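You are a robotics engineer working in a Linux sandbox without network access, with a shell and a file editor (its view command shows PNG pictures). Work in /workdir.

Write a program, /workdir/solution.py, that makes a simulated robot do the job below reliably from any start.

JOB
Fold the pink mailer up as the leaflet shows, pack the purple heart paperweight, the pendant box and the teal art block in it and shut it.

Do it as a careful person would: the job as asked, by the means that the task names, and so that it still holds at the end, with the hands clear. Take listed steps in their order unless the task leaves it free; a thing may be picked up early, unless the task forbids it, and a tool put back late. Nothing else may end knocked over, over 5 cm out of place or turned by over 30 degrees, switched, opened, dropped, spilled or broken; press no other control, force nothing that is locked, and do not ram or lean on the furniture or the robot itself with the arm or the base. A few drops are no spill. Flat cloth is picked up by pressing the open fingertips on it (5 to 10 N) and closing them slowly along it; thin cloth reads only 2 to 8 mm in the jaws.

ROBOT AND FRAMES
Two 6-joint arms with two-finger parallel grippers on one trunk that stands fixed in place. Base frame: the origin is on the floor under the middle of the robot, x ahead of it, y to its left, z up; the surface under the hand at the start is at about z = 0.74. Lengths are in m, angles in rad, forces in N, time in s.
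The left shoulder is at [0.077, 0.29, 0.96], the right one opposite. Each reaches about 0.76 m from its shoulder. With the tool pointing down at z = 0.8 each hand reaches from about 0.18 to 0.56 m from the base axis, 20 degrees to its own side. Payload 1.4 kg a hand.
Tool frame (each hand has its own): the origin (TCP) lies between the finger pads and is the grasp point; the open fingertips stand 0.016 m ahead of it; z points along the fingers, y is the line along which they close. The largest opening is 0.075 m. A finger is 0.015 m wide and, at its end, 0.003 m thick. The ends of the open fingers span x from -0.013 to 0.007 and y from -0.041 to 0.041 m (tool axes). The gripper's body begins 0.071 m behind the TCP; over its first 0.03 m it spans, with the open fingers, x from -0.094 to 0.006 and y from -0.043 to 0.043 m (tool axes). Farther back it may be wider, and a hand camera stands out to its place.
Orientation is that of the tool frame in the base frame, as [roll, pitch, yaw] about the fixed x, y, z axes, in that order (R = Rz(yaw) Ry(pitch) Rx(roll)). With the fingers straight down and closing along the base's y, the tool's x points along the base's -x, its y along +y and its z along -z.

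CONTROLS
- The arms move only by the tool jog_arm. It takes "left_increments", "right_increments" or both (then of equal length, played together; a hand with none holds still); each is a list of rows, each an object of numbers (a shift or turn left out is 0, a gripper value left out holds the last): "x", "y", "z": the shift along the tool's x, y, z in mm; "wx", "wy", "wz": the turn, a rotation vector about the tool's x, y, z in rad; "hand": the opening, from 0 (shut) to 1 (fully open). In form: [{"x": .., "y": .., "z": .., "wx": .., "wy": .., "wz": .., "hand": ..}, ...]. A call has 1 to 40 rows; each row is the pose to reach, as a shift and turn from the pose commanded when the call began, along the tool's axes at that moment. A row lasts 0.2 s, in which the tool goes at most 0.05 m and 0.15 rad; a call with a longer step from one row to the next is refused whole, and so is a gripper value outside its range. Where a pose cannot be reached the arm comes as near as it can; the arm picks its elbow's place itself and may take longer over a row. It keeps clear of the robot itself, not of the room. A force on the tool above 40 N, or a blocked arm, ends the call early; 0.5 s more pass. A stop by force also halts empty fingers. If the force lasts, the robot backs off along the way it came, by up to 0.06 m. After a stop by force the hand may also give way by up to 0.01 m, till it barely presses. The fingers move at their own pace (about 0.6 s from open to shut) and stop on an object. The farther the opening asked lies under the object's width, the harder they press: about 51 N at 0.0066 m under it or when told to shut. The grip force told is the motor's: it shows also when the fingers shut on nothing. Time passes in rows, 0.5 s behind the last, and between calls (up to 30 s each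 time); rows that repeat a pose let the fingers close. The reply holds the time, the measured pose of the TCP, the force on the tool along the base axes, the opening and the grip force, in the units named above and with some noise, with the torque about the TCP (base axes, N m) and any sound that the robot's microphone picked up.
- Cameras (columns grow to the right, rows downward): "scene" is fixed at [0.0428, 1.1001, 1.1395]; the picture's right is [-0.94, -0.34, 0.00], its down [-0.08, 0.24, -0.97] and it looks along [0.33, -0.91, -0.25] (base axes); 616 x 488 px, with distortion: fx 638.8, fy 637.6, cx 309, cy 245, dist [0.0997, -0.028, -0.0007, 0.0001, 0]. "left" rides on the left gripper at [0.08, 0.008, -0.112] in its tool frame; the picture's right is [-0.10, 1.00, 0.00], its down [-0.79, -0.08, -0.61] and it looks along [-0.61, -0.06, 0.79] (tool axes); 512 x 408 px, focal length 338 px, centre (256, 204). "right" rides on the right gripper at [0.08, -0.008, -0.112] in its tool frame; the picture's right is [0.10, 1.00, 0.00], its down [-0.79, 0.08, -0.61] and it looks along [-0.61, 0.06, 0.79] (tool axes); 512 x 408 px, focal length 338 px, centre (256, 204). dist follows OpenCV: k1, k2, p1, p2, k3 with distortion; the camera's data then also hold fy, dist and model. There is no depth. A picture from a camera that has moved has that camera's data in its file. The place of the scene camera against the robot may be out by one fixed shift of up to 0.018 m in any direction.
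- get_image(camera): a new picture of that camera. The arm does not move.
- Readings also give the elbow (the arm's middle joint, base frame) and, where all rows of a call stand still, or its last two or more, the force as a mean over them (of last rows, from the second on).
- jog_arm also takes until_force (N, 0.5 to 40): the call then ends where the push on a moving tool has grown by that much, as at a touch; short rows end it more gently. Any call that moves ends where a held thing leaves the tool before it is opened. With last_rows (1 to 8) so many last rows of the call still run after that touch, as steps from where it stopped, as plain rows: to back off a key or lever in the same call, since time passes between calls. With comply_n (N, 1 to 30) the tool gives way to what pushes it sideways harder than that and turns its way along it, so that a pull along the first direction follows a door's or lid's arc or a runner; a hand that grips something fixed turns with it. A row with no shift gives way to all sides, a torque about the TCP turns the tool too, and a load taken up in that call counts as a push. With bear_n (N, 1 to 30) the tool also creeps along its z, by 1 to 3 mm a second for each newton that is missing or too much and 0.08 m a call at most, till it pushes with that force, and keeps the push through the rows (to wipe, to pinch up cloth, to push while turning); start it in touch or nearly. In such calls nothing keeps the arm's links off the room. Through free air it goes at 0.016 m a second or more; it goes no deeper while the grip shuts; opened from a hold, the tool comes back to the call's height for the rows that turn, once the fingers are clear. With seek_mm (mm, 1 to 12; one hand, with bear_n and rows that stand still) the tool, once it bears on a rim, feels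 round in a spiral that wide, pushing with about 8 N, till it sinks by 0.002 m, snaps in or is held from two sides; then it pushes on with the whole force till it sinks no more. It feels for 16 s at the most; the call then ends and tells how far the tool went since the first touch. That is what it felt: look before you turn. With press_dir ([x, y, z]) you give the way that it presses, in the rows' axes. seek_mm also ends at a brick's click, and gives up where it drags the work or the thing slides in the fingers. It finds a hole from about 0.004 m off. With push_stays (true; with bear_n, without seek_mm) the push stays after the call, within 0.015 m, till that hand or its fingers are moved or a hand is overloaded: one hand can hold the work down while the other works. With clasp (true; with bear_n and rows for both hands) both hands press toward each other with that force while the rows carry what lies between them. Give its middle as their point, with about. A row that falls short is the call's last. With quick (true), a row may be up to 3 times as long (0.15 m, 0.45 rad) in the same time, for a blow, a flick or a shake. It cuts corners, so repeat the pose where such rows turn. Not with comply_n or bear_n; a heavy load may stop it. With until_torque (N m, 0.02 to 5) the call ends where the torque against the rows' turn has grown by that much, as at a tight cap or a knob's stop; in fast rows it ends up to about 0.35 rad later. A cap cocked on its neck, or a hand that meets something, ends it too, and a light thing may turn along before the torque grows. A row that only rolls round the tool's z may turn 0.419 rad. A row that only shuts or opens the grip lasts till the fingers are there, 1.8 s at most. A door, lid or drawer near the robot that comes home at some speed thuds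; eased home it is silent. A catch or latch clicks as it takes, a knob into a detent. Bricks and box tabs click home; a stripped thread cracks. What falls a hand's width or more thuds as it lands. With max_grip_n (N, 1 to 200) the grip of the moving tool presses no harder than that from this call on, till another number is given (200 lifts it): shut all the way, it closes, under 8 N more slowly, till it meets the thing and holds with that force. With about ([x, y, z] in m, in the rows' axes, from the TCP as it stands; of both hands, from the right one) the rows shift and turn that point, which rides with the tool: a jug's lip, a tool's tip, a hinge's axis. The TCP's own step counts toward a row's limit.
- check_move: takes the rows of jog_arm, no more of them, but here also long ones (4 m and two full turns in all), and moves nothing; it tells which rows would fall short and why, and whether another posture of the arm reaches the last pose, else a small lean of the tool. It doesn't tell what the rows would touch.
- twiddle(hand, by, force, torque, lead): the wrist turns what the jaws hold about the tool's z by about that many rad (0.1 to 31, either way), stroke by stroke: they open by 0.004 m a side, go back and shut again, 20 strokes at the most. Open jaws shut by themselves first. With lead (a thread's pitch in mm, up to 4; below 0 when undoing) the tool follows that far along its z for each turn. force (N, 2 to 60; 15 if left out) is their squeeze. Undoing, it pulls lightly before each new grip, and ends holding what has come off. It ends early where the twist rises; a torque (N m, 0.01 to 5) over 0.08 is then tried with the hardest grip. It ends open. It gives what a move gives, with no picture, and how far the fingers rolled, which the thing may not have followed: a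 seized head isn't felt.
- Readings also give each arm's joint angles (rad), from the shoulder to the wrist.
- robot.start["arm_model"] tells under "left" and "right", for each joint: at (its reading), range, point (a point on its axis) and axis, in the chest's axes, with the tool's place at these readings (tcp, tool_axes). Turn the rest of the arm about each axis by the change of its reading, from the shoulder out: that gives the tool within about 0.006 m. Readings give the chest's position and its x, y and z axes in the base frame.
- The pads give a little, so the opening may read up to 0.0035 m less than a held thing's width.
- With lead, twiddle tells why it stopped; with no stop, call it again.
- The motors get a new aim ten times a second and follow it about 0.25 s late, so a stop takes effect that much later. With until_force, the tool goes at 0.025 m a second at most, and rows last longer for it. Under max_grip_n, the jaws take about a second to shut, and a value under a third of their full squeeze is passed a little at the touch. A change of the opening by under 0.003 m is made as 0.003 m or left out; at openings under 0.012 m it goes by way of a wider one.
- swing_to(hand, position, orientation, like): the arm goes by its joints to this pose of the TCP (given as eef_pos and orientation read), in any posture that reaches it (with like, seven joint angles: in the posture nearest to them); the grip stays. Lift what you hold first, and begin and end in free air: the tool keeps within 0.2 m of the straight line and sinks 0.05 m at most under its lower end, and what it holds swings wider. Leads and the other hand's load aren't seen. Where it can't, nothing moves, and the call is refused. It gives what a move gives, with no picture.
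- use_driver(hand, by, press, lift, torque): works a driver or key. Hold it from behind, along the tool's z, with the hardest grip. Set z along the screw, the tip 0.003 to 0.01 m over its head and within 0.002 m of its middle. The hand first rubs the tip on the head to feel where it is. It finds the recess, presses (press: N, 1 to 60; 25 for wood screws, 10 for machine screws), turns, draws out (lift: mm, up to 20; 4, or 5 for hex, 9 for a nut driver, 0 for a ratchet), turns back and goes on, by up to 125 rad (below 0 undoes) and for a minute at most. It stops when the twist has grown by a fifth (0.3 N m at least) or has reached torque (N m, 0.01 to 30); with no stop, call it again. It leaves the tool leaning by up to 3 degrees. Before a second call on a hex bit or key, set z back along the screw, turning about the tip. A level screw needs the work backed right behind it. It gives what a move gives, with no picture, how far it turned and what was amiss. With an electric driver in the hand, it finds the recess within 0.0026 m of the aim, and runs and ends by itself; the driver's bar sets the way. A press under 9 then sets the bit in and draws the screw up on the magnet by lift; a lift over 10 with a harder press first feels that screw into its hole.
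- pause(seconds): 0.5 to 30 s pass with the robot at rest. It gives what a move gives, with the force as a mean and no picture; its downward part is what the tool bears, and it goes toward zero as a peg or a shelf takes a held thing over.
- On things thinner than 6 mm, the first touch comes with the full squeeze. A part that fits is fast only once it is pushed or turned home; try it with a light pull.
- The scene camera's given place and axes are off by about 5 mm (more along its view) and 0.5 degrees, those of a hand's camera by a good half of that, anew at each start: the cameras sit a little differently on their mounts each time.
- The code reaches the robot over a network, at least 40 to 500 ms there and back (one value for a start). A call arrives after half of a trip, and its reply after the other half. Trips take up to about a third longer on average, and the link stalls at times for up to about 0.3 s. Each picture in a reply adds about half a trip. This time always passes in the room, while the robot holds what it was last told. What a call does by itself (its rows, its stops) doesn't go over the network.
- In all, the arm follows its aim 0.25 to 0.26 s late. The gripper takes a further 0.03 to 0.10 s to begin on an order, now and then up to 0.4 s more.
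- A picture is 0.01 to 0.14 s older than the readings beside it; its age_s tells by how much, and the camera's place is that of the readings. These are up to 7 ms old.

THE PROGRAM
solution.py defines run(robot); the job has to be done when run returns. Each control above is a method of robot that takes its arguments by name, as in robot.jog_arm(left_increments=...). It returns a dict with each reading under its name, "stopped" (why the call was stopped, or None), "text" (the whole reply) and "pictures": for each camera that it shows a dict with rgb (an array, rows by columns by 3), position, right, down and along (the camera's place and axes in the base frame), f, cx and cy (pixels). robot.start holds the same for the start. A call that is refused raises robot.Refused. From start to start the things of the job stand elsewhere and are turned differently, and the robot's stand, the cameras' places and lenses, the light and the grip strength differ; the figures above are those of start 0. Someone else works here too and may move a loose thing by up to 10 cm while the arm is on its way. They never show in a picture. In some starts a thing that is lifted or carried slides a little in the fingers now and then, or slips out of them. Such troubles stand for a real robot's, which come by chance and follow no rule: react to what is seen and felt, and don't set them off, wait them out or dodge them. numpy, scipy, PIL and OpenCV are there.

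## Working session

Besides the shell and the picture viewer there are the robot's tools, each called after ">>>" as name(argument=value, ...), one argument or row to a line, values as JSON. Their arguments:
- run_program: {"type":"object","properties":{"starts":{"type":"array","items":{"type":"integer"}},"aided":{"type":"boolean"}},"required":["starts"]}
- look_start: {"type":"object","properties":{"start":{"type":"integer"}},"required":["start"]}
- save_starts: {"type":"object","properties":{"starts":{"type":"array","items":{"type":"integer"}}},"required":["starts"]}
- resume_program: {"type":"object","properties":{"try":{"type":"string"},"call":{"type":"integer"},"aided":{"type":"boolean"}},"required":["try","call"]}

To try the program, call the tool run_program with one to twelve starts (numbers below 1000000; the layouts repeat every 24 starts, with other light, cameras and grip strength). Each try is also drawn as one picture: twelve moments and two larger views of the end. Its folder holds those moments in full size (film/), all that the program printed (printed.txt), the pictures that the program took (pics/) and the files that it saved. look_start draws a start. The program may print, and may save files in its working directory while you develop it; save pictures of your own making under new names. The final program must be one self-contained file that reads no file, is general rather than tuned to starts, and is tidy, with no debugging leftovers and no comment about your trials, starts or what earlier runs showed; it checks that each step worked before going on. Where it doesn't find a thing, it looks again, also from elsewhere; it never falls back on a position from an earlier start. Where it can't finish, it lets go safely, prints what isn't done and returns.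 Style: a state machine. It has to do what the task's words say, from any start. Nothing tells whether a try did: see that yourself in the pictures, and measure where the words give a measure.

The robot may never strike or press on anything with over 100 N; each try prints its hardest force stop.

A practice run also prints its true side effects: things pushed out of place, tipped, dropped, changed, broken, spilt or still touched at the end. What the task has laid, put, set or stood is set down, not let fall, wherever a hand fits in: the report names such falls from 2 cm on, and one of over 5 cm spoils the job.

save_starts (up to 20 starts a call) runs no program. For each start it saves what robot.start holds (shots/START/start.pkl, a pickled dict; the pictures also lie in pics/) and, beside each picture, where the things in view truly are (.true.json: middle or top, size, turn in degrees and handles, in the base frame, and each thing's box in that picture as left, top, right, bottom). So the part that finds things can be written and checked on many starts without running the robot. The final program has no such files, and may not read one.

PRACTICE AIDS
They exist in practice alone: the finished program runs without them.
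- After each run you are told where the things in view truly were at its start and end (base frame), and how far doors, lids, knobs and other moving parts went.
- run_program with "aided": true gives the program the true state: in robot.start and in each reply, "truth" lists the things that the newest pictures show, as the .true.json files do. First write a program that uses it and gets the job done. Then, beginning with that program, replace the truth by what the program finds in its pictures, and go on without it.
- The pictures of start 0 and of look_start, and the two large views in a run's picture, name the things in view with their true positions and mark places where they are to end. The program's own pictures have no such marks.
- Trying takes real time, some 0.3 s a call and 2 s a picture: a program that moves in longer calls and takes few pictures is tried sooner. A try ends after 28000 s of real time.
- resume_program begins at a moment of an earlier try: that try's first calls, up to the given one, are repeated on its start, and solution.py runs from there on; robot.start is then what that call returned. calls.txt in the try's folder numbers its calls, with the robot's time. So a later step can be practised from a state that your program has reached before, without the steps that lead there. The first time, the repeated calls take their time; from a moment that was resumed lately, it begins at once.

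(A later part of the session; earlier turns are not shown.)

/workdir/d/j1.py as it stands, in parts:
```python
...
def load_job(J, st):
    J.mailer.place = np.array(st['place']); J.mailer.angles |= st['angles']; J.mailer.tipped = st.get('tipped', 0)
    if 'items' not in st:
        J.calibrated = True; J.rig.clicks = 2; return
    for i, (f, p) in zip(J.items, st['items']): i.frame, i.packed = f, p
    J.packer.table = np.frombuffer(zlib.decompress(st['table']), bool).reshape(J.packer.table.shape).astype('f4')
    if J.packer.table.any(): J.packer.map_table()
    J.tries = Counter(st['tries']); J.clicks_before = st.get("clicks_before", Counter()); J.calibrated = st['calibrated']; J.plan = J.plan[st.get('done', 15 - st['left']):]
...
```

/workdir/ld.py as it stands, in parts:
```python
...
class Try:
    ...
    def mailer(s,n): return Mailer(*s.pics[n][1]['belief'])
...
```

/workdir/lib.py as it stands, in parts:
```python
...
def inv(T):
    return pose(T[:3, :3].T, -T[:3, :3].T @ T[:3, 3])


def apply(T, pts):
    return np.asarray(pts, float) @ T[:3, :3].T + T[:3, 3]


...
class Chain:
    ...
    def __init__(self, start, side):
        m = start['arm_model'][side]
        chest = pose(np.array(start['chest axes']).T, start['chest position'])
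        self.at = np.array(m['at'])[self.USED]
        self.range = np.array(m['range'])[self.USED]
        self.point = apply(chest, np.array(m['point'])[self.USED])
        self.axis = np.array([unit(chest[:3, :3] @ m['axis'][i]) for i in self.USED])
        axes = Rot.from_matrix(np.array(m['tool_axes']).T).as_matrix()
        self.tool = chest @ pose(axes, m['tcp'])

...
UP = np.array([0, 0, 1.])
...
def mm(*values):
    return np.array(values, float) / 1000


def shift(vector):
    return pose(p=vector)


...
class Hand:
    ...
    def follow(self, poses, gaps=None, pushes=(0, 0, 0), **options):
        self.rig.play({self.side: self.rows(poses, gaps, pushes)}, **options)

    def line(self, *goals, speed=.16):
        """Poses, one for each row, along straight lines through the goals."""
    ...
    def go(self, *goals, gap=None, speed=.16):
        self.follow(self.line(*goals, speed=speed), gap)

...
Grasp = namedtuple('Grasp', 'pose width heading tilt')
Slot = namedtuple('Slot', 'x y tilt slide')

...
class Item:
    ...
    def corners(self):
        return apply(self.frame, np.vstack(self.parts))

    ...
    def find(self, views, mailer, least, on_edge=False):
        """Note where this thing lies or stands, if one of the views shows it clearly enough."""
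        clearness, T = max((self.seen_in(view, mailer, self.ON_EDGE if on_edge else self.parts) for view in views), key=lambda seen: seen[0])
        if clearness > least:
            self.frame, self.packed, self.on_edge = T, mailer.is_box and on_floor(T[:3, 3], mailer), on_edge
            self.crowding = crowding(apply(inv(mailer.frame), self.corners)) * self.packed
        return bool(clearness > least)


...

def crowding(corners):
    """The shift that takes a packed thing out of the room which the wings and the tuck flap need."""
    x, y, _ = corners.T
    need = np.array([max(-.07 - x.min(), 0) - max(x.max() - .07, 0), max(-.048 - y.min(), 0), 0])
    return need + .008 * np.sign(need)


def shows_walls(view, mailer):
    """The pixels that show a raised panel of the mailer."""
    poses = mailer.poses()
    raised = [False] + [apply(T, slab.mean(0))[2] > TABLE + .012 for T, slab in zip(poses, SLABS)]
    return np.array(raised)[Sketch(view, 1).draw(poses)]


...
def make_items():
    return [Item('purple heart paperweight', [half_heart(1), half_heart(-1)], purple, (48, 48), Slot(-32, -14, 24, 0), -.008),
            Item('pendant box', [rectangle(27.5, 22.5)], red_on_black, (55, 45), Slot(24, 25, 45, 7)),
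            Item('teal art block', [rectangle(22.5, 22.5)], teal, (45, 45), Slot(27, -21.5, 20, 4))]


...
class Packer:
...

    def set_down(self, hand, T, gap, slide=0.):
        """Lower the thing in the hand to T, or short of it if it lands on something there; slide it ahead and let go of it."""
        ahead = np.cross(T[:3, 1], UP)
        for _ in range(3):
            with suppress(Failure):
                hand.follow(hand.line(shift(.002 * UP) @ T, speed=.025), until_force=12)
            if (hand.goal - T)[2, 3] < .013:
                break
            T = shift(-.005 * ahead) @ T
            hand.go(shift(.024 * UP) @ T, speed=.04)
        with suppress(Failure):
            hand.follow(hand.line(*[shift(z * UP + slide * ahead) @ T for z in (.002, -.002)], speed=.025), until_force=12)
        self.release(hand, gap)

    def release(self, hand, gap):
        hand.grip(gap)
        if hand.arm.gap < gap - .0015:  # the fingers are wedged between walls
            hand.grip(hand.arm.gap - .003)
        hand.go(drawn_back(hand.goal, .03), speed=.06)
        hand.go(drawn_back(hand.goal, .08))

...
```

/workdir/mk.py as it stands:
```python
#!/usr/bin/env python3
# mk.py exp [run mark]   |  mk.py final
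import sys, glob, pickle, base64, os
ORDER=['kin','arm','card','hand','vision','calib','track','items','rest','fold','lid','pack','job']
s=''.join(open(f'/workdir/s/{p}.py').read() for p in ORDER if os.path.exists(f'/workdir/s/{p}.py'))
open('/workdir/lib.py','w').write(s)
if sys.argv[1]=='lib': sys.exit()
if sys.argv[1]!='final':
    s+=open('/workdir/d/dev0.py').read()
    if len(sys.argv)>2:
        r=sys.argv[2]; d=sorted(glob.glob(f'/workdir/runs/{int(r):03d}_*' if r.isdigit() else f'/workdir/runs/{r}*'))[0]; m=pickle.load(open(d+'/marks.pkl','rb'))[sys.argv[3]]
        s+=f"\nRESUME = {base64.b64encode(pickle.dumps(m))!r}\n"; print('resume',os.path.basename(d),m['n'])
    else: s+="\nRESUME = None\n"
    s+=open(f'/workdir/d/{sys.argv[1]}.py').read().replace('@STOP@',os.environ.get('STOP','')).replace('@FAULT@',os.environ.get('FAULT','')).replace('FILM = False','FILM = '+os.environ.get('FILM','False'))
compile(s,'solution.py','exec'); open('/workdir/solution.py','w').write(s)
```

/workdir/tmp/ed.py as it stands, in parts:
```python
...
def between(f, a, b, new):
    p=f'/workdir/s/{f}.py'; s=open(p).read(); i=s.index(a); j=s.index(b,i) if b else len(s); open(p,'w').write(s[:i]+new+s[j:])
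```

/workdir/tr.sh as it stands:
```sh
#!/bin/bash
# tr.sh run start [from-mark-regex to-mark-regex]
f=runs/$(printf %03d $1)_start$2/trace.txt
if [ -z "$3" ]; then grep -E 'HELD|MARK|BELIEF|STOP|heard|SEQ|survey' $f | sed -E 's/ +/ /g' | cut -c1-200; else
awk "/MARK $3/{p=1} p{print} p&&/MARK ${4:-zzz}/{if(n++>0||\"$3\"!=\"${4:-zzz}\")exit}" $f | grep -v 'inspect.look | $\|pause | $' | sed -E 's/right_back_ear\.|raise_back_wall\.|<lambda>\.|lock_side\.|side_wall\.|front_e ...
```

```bash
cd /workdir && ./py - <<'E'
from tmp.ed import *
sub('kin',"""        self.range = np.array(m['range'])[self.USED]
""","""        self.range = np.array(m['range'])[self.USED]
        self.range[2, 0] = .45  # a straight elbow cannot be steered
""")
between('pack','    def set_down(','    def release(','''    def set_down(self, hand, T, gap, slide=0.):
        """Lower the thing in the hand to T, or short of it if it lands on something there; slide it on ahead of T and let go."""
        ahead = np.cross(T[:3, 1], UP)
        for short in (0, .004, .008):
            low = shift(.005 * UP - short * ahead) @ T
            if short:
                hand.go(shift(.019 * UP) @ low, speed=.04)
            with suppress(Failure):
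                hand.follow(hand.line(low, speed=.025), until_force=12)
            if (hand.goal - T)[2, 3] < .013:
                break
        with suppress(Failure):
            hand.follow(hand.line(*[shift(z * UP + slide * ahead) @ T for z in (.005, -.002)], speed=.025), until_force=12)
        self.release(hand, gap)

''')
sub('items',"Slot = namedtuple('Slot', 'x y tilt slide')","""# Where a thing is lowered into the mailer, the hand's lean, how far it is then slid back, and the limits within which it has to lie (mm).
Slot = namedtuple('Slot', 'x y tilt slide right front')""")
sub('items',"crowding(apply(inv(mailer.frame), self.corners))","crowding(apply(inv(mailer.frame), self.corners), self.slot)")
between('items','def crowding(','def shows_walls','''def crowding(corners, slot):
    """The shift that takes a packed thing out of the room which the wings, the tuck flap and the later things need."""
    x, y, _ = corners.T * 1000
    need = mm(max(-70 - x.min(), 0) - max(x.max() - slot.right, 0), max(slot.front - y.min(), 0), 0)
    return need + .008 * np.sign(need)


''')
sub('items',"Slot(-32, -14, 24, 0)","Slot(-32, -14, 24, 0, 3, -48)")
sub('items',"Slot(24, 25, 45, 7)","Slot(24, 25, 45, 13, 70, -3)")
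sub('items',"Slot(27, -21.5, 20, 4)","Slot(27, -23, 20, 11, 70, -48)")
E
grep -n "slot" s/*.py | grep -v "^s/items" | cut -c1-200
```

```text
s/fold.py:251:        """Squeeze the roll till its tab is over the slot, then hold it lightly."""
s/pack.py:172:        """The best move that takes the thing from where it lies, or from this pose, to its slot in the mailer; or None."""
s/pack.py:174:        slot, moves, hand = item.slot, [], self.hands[int(frame[1, 3] < 0)]
s/pack.py:176:        for grasp in item.grasps([slot.tilt]):
s/pack.py:179:                goal = box.frame @ pose(rot(UP * (90 * DEG - bearing(grasp.heading))), mm(slot.x, slot.y, 3) - off_centre / 2 * Y)
s/pack.py:206:            order = np.argsort(np.abs(away - (.52 if item.slot.tilt > 30 else .36)) + .3 * np.abs(spots[:, 1] - item.frame[1, 3]) - 3 * np.minimum(room, .012))
s/pack.py:363:        inward = self.mailer.frame[:3, :3] @ mm(0, np.clip(item.slot.y, -17, 10) - item.slot.y, 73)
s/pack.py:364:        self.carry(item, move, way_round(self.mailer, item.frame, move.goal) + [shift(inward) @ move.goal], item.slot.slide / 1000)
```

```bash
cd /workdir && W=190 ./tr.sh 91 348 move_teal1 slide_mailer1 | cut -c1-170 | grep -E "set_down|carry " | grep -v renew | head -12; ./py - <<'E'
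from tmp.ed import *
sub('d/j1.py',"if 'items' not in st:","if 'items' not in st:")
E
STOP=right_wing ./py mk.py j1 091_start337 pack_three_things3
```

```text
 134 201 set_aside.carry teal=(403, -374, 766, -12.0, 2) | |r [328 13 29] d[-1 0 1] g43.9/41 F1
 135 202 set_aside.carry teal=(402, -374, 764, -12.0, 2) | |r [328 12 27] d[-1 -1 1] g43.9/41 F2
 136 205 set_aside.carry._dsd.set_down teal=(402, -374, 748, -12.0, 0) | STOP stopped in row 6 (right hand): the force on the tool changed by as much as was asked; the co
 139 209 set_aside.carry._dsd.set_down | STOP stopped in row 4 (right hand): the force on the tool changed by as much as was asked; the commanded pose now lies on the row
 142 212 _dsd.set_down.release.grip | |r [328 13 11] d[0 0 0] g51.9/0 F0
 143 214 carry._dsd.set_down.release | |r [327 2 37] d[ 1 2 -1] g51.9/0 F1
 144 216 carry._dsd.set_down.release | |r [319 -31 109] d[-2 1 -3] g51.9/0 F1
resume 091_start337 428
```

>>> resume_program(
  try="091_start337",
  call=428,
  aided=true,
)

```text
start 337: the program ran to its end; ended at 861 s after 78 calls; force stops 0; side effects: none; picture: runs/092_start337/film.png
truly, at the start (base frame, m): pink mailer middle [0.47, -0.022, 0.741], turned -97.0 degrees; purple heart paperweight middle [0.373, 0.234, 0.748], turned 162.0 degrees; pink mailer inside top [0.474, -0.023, 0.743], turned -97.0 degrees; pendant box middle [0.624, 0.162, 0.748], turned 97.0 degrees; teal art block middle [0.36, -0.284, 0.748], turned 119.0 degrees; pink mailer left front ear middle [0.405, 0.094, 0.741], turned to -0.0 degrees (shut 90.0, open 0.0); pink mailer left inner wall middle [0.492, 0.158, 0.741], turned to -0.0 degrees (shut 90.0, open 0.0); pink mailer left wall top middle [0.488, 0.126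, 0.741], turned to -0.0 degrees (shut 90.0, open 0.0); pink mailer left outer wall middle [0.484, 0.094, 0.741], turned to -0.0 degrees (shut 90.0, open 0.0); pink mailer right front ear middle [0.378, -0.119, 0.741], turned to -0.0 degrees (shut 90.0, open 0.0); pink mailer front wall middle [0.39, -0.012, 0.741], turned to 0.0 degrees (shut 90.0, open 0.0); pink mailer left back ear middle [0.562, 0.074, 0.741], turned to 0.0 degrees (shut 90.0, open 0.0); pink mailer right outer wall middle [0.455, -0.139, 0.741], turned to -0.0 degrees (shut 90.0, open 0.0); pink mailer right wall top middle [0.451, -0.171, 0.741], turned to -0.0 degrees (shut 90.0, open 0.0); pink mailer right inner wall middle [0.447, -0.202, 0.741], turned to -0.0 degrees (shut 90.0, open 0.0); pink mailer back wall middle [0.55, -0.032, 0.741], turned to -0.0 degrees (shut 90.0, open 0.0)
truly, at the end (base frame, m): pink mailer middle [0.423, -0.008, 0.741], turned -90.0 degrees; purple heart paperweight middle [0.406, 0.018, 0.751], turned -44.0 degrees; pink mailer inside top [0.427, -0.008, 0.743], turned -90.0 degrees; pendant box middle [0.451, -0.031, 0.751], turned -180.0 degrees; teal art block middle [0.406, -0.035, 0.751], turned 90.0 degrees; pink mailer left lid wing middle [0.476, 0.09, 0.85], turned to 0.0 degrees (shut 90.0, open 0.0); pink mailer right lid wing middle [0.477, -0.106, 0.85], turned to 0.1 degrees (shut 90.0, open 0.0); pink mailer left wall top middle [0.423, 0.077, 0.8], turned to 83.1 degrees (shut 90.0, open 0.0); pink mailer right wall top middle [0.423, -0.094, 0.8], turned to 81.1 degrees (shut 90.0, open 0.0); pink mailer tuck flap middle [0.48, -0.008, 0.925], turned to -0.0 degrees (shut 90.0, open 0.0); pink mailer left outer wall middle [0.423, 0.08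, 0.771], turned to 89.5 degrees (shut 90.0, open 0.0); pink mailer left inner wall middle [0.423, 0.073, 0.772], turned to 96.1 degrees (shut 90.0, open 0.0); pink mailer right outer wall middle [0.423, -0.097, 0.771], turned to 89.6 degrees (shut 90.0, open 0.0); pink mailer right inner wall middle [0.423, -0.09, 0.772], turned to 98.1 degrees (shut 90.0, open 0.0); pink mailer right back ear middle [0.453, -0.093, 0.769], turned to 89.4 degrees (shut 90.0, open 0.0); pink mailer lid middle [0.477, -0.008, 0.849], turned to -1.5 degrees (shut 90.0, open 0.0)
truly, parts that move: pink mailer left front ear turns from 90 (shut) to 0 (open) degrees: -0 at the start, -21.5 to 158 on the way, 89.4 at the end; pink mailer left inner wall turns from 90 (shut) to 0 (open) degrees: -0 at the start, -0 to 110.2 on the way, 96.1 at the end; pink mailer left wall top turns from 90 (shut) to 0 (open) degrees: -0 at the start, -0 to 86.1 on the way, 83.1 at the end; pink mailer left outer wall turns from 90 (shut) to 0 (open) degrees: -0 at the start, -0.1 to 90.1 on the way, 89.5 at the end; pink mailer right front ear turns from 90 (shut) to 0 (open) degrees: -0 at the start, -21.5 to 158.3 on the way, 89.4 at the end; pink mailer front wall turns from 90 (shut) to 0 (open) degrees: 0 at the start, 0 to 144.1 on the way, 89.9 at the end; pink mailer left back ear turns from 90 (shut) to 0 (open) degrees: 0 at the start, 0 to 166.7 on the way, 89.5 at the end; pink mailer right outer wall turns from 90 (shut) to 0 (open) degrees: -0 at the start, -0.1 to 90.3 on the way, 89.6 at the end
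```

```bash
cd /workdir && grep -E "SEQ|HELD placed" runs/092_start337/trace.txt; STOP=right_wing ./py mk.py j1 091_start337 find_things_to_pack4
```

```text
      # HELD placed {'purp': [-26, -16, 11, 0], 'pend': [23, 26, 11, 0]}
      # HELD placed {'purp': [-26, -17, 11, 0], 'pend': [23, 27, 11, 0], 'teal': [27, -18, 11, 0]}
SEQ pack_three_things find_things_to_pack slide_mailer pack_three_things find_things_to_pack
resume 091_start337 451
```

>>> resume_program(
  try="091_start337",
  call=451,
  aided=true,
)

```text
start 337: the program ran to its end; ended at 895 s after 81 calls; force stops 0; side effects: none; picture: runs/093_start337/film.png
truly, at the start (base frame, m): pink mailer middle [0.47, -0.022, 0.741], turned -97.0 degrees; purple heart paperweight middle [0.373, 0.234, 0.748], turned 162.0 degrees; pink mailer inside top [0.474, -0.023, 0.743], turned -97.0 degrees; pendant box middle [0.624, 0.162, 0.748], turned 97.0 degrees; teal art block middle [0.36, -0.284, 0.748], turned 119.0 degrees; pink mailer left front ear middle [0.405, 0.094, 0.741], turned to -0.0 degrees (shut 90.0, open 0.0); pink mailer left inner wall middle [0.492, 0.158, 0.741], turned to -0.0 degrees (shut 90.0, open 0.0); pink mailer left wall top middle [0.488, 0.126, 0.741], turned to -0.0 degrees (shut 90.0, open 0.0); pink mailer left outer wall middle [0.484, 0.094, 0.741], turned to -0.0 degrees (shut 90.0, open 0.0); pink mailer right front ear middle [0.378, -0.119, 0.741], turned to -0.0 degrees (shut 90.0, open 0.0); pink mailer front wall middle [0.39, -0.012, 0.741], turned to 0.0 degrees (shut 90.0, open 0.0); pink mailer left back ear middle [0.562, 0.074, 0.741], turned to 0.0 degrees (shut 90.0, open 0.0); pink mailer right outer wall middle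 [0.455, -0.139, 0.741], turned to -0.0 degrees (shut 90.0, open 0.0); pink mailer right wall top middle [0.451, -0.171, 0.741], turned to -0.0 degrees (shut 90.0, open 0.0); pink mailer right inner wall middle [0.447, -0.202, 0.741], turned to -0.0 degrees (shut 90.0, open 0.0); pink mailer back wall middle [0.55, -0.032, 0.741], turned to -0.0 degrees (shut 90.0, open 0.0)
truly, at the end (base frame, m): pink mailer middle [0.414, -0.012, 0.741], turned -91.0 degrees; purple heart paperweight middle [0.397, 0.014, 0.751], turned -46.0 degrees; pink mailer inside top [0.418, -0.012, 0.743], turned -91.0 degrees; pendant box middle [0.441, -0.038, 0.751], turned 179.0 degrees; teal art block middle [0.394, -0.038, 0.751], turned 88.0 degrees; pink mailer left lid wing middle [0.469, 0.085, 0.85], turned to 0.0 degrees (shut 90.0, open 0.0); pink mailer right lid wing middle [0.466, -0.111, 0.85], turned to 0.1 degrees (shut 90.0, open 0.0); pink mailer left wall top middle [0.416, 0.073, 0.8], turned to 83.1 degrees (shut 90.0, open 0.0); pink mailer right wall top middle [0.413, -0.098, 0.8], turned to 81.1 degrees (shut 90.0, open 0.0); pink mailer tuck flap middle [0.47, -0.013, 0.925], turned to -0.0 degrees (shut 90.0, open 0.0); pink mailer left outer wall middle [0.416, 0.076, 0.771], turned to 89.5 degrees (shut 90.0, open 0.0); pink mailer left inner wall middle [0.416, 0.069, 0.772], turned to 96.2 degrees (shut 90.0, open 0.0); pink mailer right outer wall middle [0.413, -0.101, 0.771], turned to 89.6 degrees (shut 90.0, open 0.0); pink mailer right inner wall middle [0.413, -0.094, 0.772], turned to 98.1 degrees (shut 90.0, open 0.0); pink mailer left back ear middle [0.445, 0.072, 0.769], turned to 89.4 degrees (shut 90.0, open 0.0); pink mailer right back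 ear middle [0.442, -0.098, 0.769], turned to 89.4 degrees (shut 90.0, open 0.0)
truly, parts that move: pink mailer left front ear turns from 90 (shut) to 0 (open) degrees: -0 at the start, -0 to 89.4 on the way, 89.4 at the end; pink mailer left inner wall turns from 90 (shut) to 0 (open) degrees: -0 at the start, -0 to 96.2 on the way, 96.2 at the end; pink mailer left wall top turns from 90 (shut) to 0 (open) degrees: -0 at the start, -0 to 83.2 on the way, 83.1 at the end; pink mailer left outer wall turns from 90 (shut) to 0 (open) degrees: -0 at the start, -0 to 89.6 on the way, 89.5 at the end; pink mailer right front ear turns from 90 (shut) to 0 (open) degrees: -0 at the start, -0 to 89.4 on the way, 89.4 at the end; pink mailer front wall turns from 90 (shut) to 0 (open) degrees: 0 at the start, 0 to 90 on the way, 89.9 at the end; pink mailer left back ear turns from 90 (shut) to 0 (open) degrees: 0 at the start, 0 to 89.4 on the way, 89.4 at the end; pink mailer right outer wall turns from 90 (shut) to 0 (open) degrees: -0 at the start, -0 to 89.6 on the way, 89.6 at the end
STOP 496 pack.carry._dsd.set_down stopped in row 5 (right hand): the force on the tool changed by as much as was asked; the
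```

```bash
cd /workdir && grep -E "SEQ|HELD placed|stroke \w" runs/093_start337/trace.txt | cut -c1-200
```

```text
      # HELD placed {'purp': [-25, -18, 11, 0], 'pend': [25, 27, 11, 0], 'teal': [26, -20, 12, 0]}
SEQ find_things_to_pack pack_three_things find_things_to_pack pack_three_things find_things_to_pack slide_mailer
```

```bash
cd /workdir && sed -n 1,66p s/kin.py; sed -n 1,16p s/arm.py; cat s/card.py s/calib.py s/rest.py
```

```text
from collections import Counter, namedtuple
from contextlib import contextmanager, suppress
from functools import partial
from itertools import product

import numpy as np
import cv2
from scipy.spatial.transform import Rotation as Rot
from scipy.optimize import least_squares
from scipy.ndimage import map_coordinates

DEG = np.pi / 180
SIDES = ('left', 'right')


def unit(v):
    v = np.asarray(v, float)
    return v / np.linalg.norm(v)


def rot(vec):
    return cv2.Rodrigues(np.asarray(vec, float))[0]


def rotvec(R):
    return Rot.from_matrix(R).as_rotvec()


def pose(R=np.eye(3), p=(0, 0, 0)):
    T = np.eye(4)
    T[:3, :3] = R
    T[:3, 3] = p
    return T


def inv(T):
    return pose(T[:3, :3].T, -T[:3, :3].T @ T[:3, 3])


def apply(T, pts):
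    return np.asarray(pts, float) @ T[:3, :3].T + T[:3, 3]


def hinge(point, axis, angle):
    R = rot(np.asarray(axis, float) * angle)
    return pose(R, np.asarray(point, float) - R @ point)


def blend(A, B, s):
    R = A[:3, :3] @ rot(s * rotvec(A[:3, :3].T @ B[:3, :3]))
    return pose(R, A[:3, 3] + s * (B[:3, 3] - A[:3, 3]))


def wrapped(angle):
    return (angle + np.pi) % (2 * np.pi) - np.pi


def bearing(direction):
    return np.arctan2(direction[1], direction[0])


def read_pose(reply, side):
    R = Rot.from_euler('xyz', reply[side + '_orientation']).as_matrix()
    return pose(R, reply[side + '_eef_pos'])




TABLE = 0.74
DOWN = np.diag([-1., 1., -1.])
MOUNT = {'left': pose(rot([-.49651, -.54713, 1.60107]), [.0801, .0078, -.1115]),
         'right': pose(rot([-.53319, -.48349, 1.41522]), [.0801, -.0078, -.1108])}


class Failure(Exception):
    """A step could not be done."""


class Slipped(Failure):
    """What the fingers held has left them."""




# The mailer's frame: origin under the middle of its floor, x along the long side, y towards the lid.
THICK = .003
HALF_X, HALF_Y, WALL = .0882, .0515, .058


def mirrored(points):
    return [(-x, y) for x, y in reversed(points)]


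def build_panels():
    """For each panel: its parent, a point on its crease, the crease's axis and its outline in the flat blank (mm)."""
    def whole(half):
        return half + mirrored(half)

    ear = [(85, 53.8), (126.5, 54.3), (131.3, 58.5), (131, 93.2), (108, 106.5), (85, 107.8)]
    panels = {
        'floor': (None, (0, 0), (1, 0), whole([(88.2, -51.5), (88.2, 51.5)])),
        'front': ('floor', (0, -51.5), (-1, 0), whole([(.1, -99.5), (6.2, -101.5), (9.6, -105.5), (10.5, -110), (85, -110), (85, -51.5)])),
        'back': ('floor', (0, 51.5), (1, 0), whole([(85, 51.5), (85, 109.4)])),
        'lid': ('back', (0, 109.4), (1, 0), whole([(77, 109.4), (77, 208.5)])),
        'tuck': ('lid', (0, 208.5), (1, 0), whole([(73.4, 208.5), (73.3, 243), (71.2, 248.9), (68.2, 253.4), (61.6, 258.8), (56, 261.7)]))}
    for tag, g in (('R', 1), ('L', -1)):
        side = {
            'front ear': ('front', 85, [(x, -y) for x, y in reversed(ear)]),
            'back ear': ('back', 85, ear),
            'outer': ('floor', 88.2, [(88.2, -53.3), (146.4, -53.3), (146.4, 53.3), (88.2, 53.3)]),
            'top': ('outer' + tag, 146.4, [(146.4, -49.2), (153.2, -49.2), (153.2, 49.2), (146.4, 49.2)]),
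            'inner': ('top' + tag, 153.2, [(153.2, -49.2), (210.5, -46.2), (210.5, 46.2), (153.2, 49.2)]),
            'wing': ('lid', 77, [(77, 111.5), (88.6, 114), (100.3, 121.3), (110.5, 131.7), (119.3, 143.5), (125.6, 154.7), (125.5, 186.7), (77, 203.5)])}
        for name, (parent, x, outline) in side.items():
            panels[name + tag] = (parent, (g * x, 0), (0, -g), outline if g > 0 else mirrored(outline))
    return {name: (parent, np.array([*point, 1.5]) / 1000, np.array([*axis, 0.]), np.array(outline) / 1000)
            for name, (parent, point, axis, outline) in panels.items()}


PANELS = build_panels()
CREASES = list(PANELS)[1:]


def panel_poses(angles):
    """Where each panel of the flat blank has gone, in the mailer's frame (angles in degrees)."""
    poses = {None: np.eye(4)}
    for name, (parent, point, axis, _) in PANELS.items():
        poses[name] = poses[parent] @ hinge(point, axis, angles.get(name, 0.) * DEG)
    return poses


def flat_rim(step=.004):
    """Points on the rim of the flat blank, with their outward normals."""
    outlines = [panel[3].astype('f4') for panel in PANELS.values()]
    points, normals = [], []
    for outline in outlines:
        for a, b in zip(outline, np.roll(outline, -1, 0)):
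            count = int(np.linalg.norm(b - a) / step + .5)
            normal = unit([b[1] - a[1], a[0] - b[0]])
            for p in a + (np.arange(count)[:, None] + .5) / max(count, 1) * (b - a):
                probe = tuple((p + .004 * normal).tolist())
                if all(cv2.pointPolygonTest(o, probe, True) < -.002 for o in outlines):
                    points.append([*p, THICK])
                    normals.append([*normal, 0])
    return np.array(points), np.array(normals)


RIM, RIM_NORMAL = flat_rim()


def on_table(x, y, yaw):
    return pose(rot([0, 0, yaw]), [x, y, TABLE])


def place_of(T):
    return np.array([T[0, 3], T[1, 3], bearing(T[:3, 0])])


def rolled(tag):
    """Angles of the creases about a side wall that is rolled over the ears."""
    return {'outer' + tag: 90, 'top' + tag: 81, 'inner' + tag: 98, 'front ear' + tag: 90, 'back ear' + tag: 90, 'front': 90, 'back': 90}


OPEN_BOX = rolled('L') | rolled('R')
WORK_PLACE = np.array([.412, -.008, -90 * DEG])


class Mailer:
    """What is known of the mailer: its place (x, y, yaw) and the angles of its creases (degrees)."""

    def __init__(self, place, angles=None, tipped=0.):
        self.place, self.tipped = np.array(place, float), tipped
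        self.angles = dict.fromkeys(PANELS, 0.) | (angles or {})

    @property
    def frame(self):
        return on_table(*self.place)

    @property
    def astray(self):
        """The shift and turn that would bring it to the work place."""
        x, y, yaw = WORK_PLACE - self.place
        return np.array([x, y, wrapped(yaw)])

    @property
    def is_box(self):
        return self.angles['outerL'] > 70

    def curl(self, tag):
        return self.angles['top' + tag] + self.angles['inner' + tag]

    def is_rolled(self, tag):
        return self.angles['outer' + tag] > 78 and self.curl(tag) > 155

    def panel(self, name, angles=None):
        """Pose of a panel in the mailer's frame, with some creases at other angles."""
        return panel_poses(self.angles | (angles or {}))[name]

    def poses(self):
        """Poses of all panels in the base frame."""
        tipped = hinge([0, HALF_Y, 0], [-1, 0, 0], self.tipped * DEG)
        return self.frame @ tipped @ np.array(list(panel_poses(self.angles).values())[1:])


Sighting = namedtuple('Sighting', 'view pose weights')
# Camera places about the work place (ahead, to the arm's own side, up) and where the picture's down points.
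STATIONS = ((-.19, .04, .37, 0), (-.18, .0, .26, 0), (-.2, .16, .28, -.6), (-.05, .2, .27, -1.5), (-.1, .1, .36, -1.), (-.16, -.1, .3, .5),
            (-.06, -.12, .3, 1.3), (-.12, .05, .3, 1.), (.0, .1, .3, -1.7), (-.24, .05, .22, .0), (-.1, .0, .34, -.2))


def viewing_pose(side, place, target, heading):
    """Tool pose that puts the camera at place, looking at target, with the picture's down towards heading."""
    along = unit(np.asarray(target) - place)
    down = np.array([np.cos(heading), np.sin(heading), 0])
    down = unit(down - along * (down @ along))
    return pose(np.array([np.cross(down, along), down, along]).T, place) @ inv(MOUNT[side])


class Survey:
    """Finds the flat blank, and uses it as a target to calibrate both arms and their cameras."""

    def __init__(self, rig):
        self.rig, self.place, self.sightings, self.apexes = rig, None, [], []

    def misfit(self, sighting, place, error):
        E = inv(sighting.view.camera(error)) @ on_table(*place) @ inv(sighting.pose)
        return sighting.weights @ np.r_[cv2.Rodrigues(E[:3, :3])[0].ravel(), E[:3, 3]]

    def adjust(self):
        """Fit both arms' errors and the blank's place to all sightings."""
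        def residuals(x):
            errors, parts = dict(zip(SIDES, x[3:].reshape(2, -1) * Arm.SPREAD)), [x[3:]]
            for sighting in self.sightings:
                e = self.misfit(sighting, self.place + x[:3] * .01, errors[sighting.view.arm.side])
                parts.append(e / (1 + e @ e / 30) ** .25)
            for view, pixels in self.apexes:
                tips = apply(inv(view.arm.mount(errors[view.arm.side])), [apex(view.gap, 1), apex(view.gap, -1)])
                e = (view.pixels(tips) - pixels).ravel() / .4
                parts.append(e / (1 + e @ e / 100) ** .25)
            return np.concatenate(parts)

        x = least_squares(residuals, np.concatenate([np.zeros(3)] + [self.rig[side].error / Arm.SPREAD for side in SIDES]), max_nfev=10).x
        self.place = self.place + x[:3] * .01
        for side, error in zip(SIDES, x[3:].reshape(2, -1)):
            self.rig[side].error = error * Arm.SPREAD

    def sight(self, hand):
        """Take a picture and measure the blank in it."""
        view = hand.look()
        known = sum(sighting.view.arm is hand.arm for sighting in self.sightings)
        seen = known and fit_blank(view, on_table(*self.place))
        if not seen:
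            rough, score = find_blank(view)
            seen = score > .25 and fit_blank(view, on_table(*rough))
        if seen:
            self.sightings.append(Sighting(view, *seen))
            if self.place is None:
                self.place = place_of(view.camera() @ seen[0])
            if known in (0, 3):
                self.adjust()
        return view

    def tour(self, hand):
        views, middle = [], apply(on_table(*WORK_PLACE), [0, .02, 0])
        for ahead, aside, up, heading in STATIONS:
            target = middle + .05 * X if self.place is None else (middle + apply(on_table(*self.place), [0, .04, 0])) / 2 + .04 * X
            with suppress(Failure):
                hand.swing(viewing_pose(hand.side, middle + [ahead, -hand.sign * aside, up], target, -hand.sign * heading), .03)
                views.append(self.sight(hand))
        if sum(sighting.view.arm is hand.arm for sighting in self.sightings) < 5:
            raise Failure(f'the {hand.side} camera does not find the flat mailer')
        self.apexes.append((views[0], find_apexes(views)))
        hand.park()

    def run(self):
        """The blank's place. Sightings that disagree mean that it was moved meanwhile."""
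        hands = [Hand(self.rig, side, ROOM) for side in SIDES]
        for hand in hands:
            hand.arm.error = np.zeros(18)
            hand.park()
        for hand in hands:
            self.tour(hand)
        for hand in hands:
            hand.swing(rest_pose(hand.sign))
            self.sight(hand)
        self.adjust()
        self.misfits = [np.linalg.norm(self.misfit(sighting, self.place, None)) for sighting in self.sightings]
        if np.percentile(self.misfits, 80) > 10 or max(self.misfits[-2:]) > 20:
            raise Failure('the views of the mailer do not agree')
        return self.place


DRAG_POINTS = mm(*[(x * sign, y, 3) for x, y in ((0, -85), (105, -75), (60, -80), (120, 0), (105, 78), (50, 80), (98, 160), (0, 160)) for sign in (1, -1)])


def handiness(frame, pair):
    """How well the left and the right hand can bear on these two points of the blank."""
    left, right = apply(frame, pair)
    beyond = sum(max(.33 - x, x - .5, 0) + max(sign * y - .04, 0) for (x, y, _), sign in ((left, -1), (right, 1)))
    return min(left[1] - right[1], .2) - 2 * beyond - .2 * np.linalg.norm(np.mean(pair, 0) - mm(0, 45, 3))


def drag(rig, mailer, press=9.):
    """Slide the flat blank towards the work place, with a fingertip of each hand on it."""
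    place = mailer.place + mailer.astray / np.ceil(abs(mailer.astray[2]) / (50 * DEG) + 1e-9)
    first, last = mailer.frame, on_table(*place)
    points = max(product(DRAG_POINTS, repeat=2), key=lambda pair: min(handiness(blend(first, last, s), pair) for s in (0, .5, 1)))
    hands = [Hand(rig, side, ROOM) for side in SIDES]
    ways = [[hand_pose(apply(blend(first, last, s), point), lean([.6, hand.sign, 0], 12), Y) for s in np.linspace(0, 1, 14)] for hand, point in zip(hands, points)]
    pushes = [press * (.65 * unit(way[-1][:3, 3] - way[0][:3, 3] + 1e-6) - UP) for way in ways]

    def both(rows):
        rig.play({hand.side: rows(hand, way, push) for hand, way, push in zip(hands, ways, pushes)})

    for hand, way in zip(hands, ways):
        hand.swing(shift(.06 * UP) @ way[0])
    both(lambda hand, way, _: hand.rows(hand.line(shift(.006 * UP) @ way[0]), 0.))
    both(lambda hand, way, _: hand.rows([shift(.003 * UP) @ way[0], way[0], way[0]], pushes=np.outer([0, -.5, -1], press * UP)))
    both(lambda hand, way, push: hand.rows(way, pushes=push))
    for _ in range(2):
        for hand, way, push in zip(hands, ways, pushes):
            aside = (push + 150 * (apply(way[-1], TIP) - hand.where()))[:2]
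            push[:2] = aside * min(1, .8 * press / np.linalg.norm(aside))
        both(lambda hand, way, push: hand.rows([way[-1]] * 2, pushes=push))
    both(lambda hand, way, _: hand.rows([way[-1]] + hand.line(shift(.08 * UP) @ way[-1])))
    mailer.place = place
```

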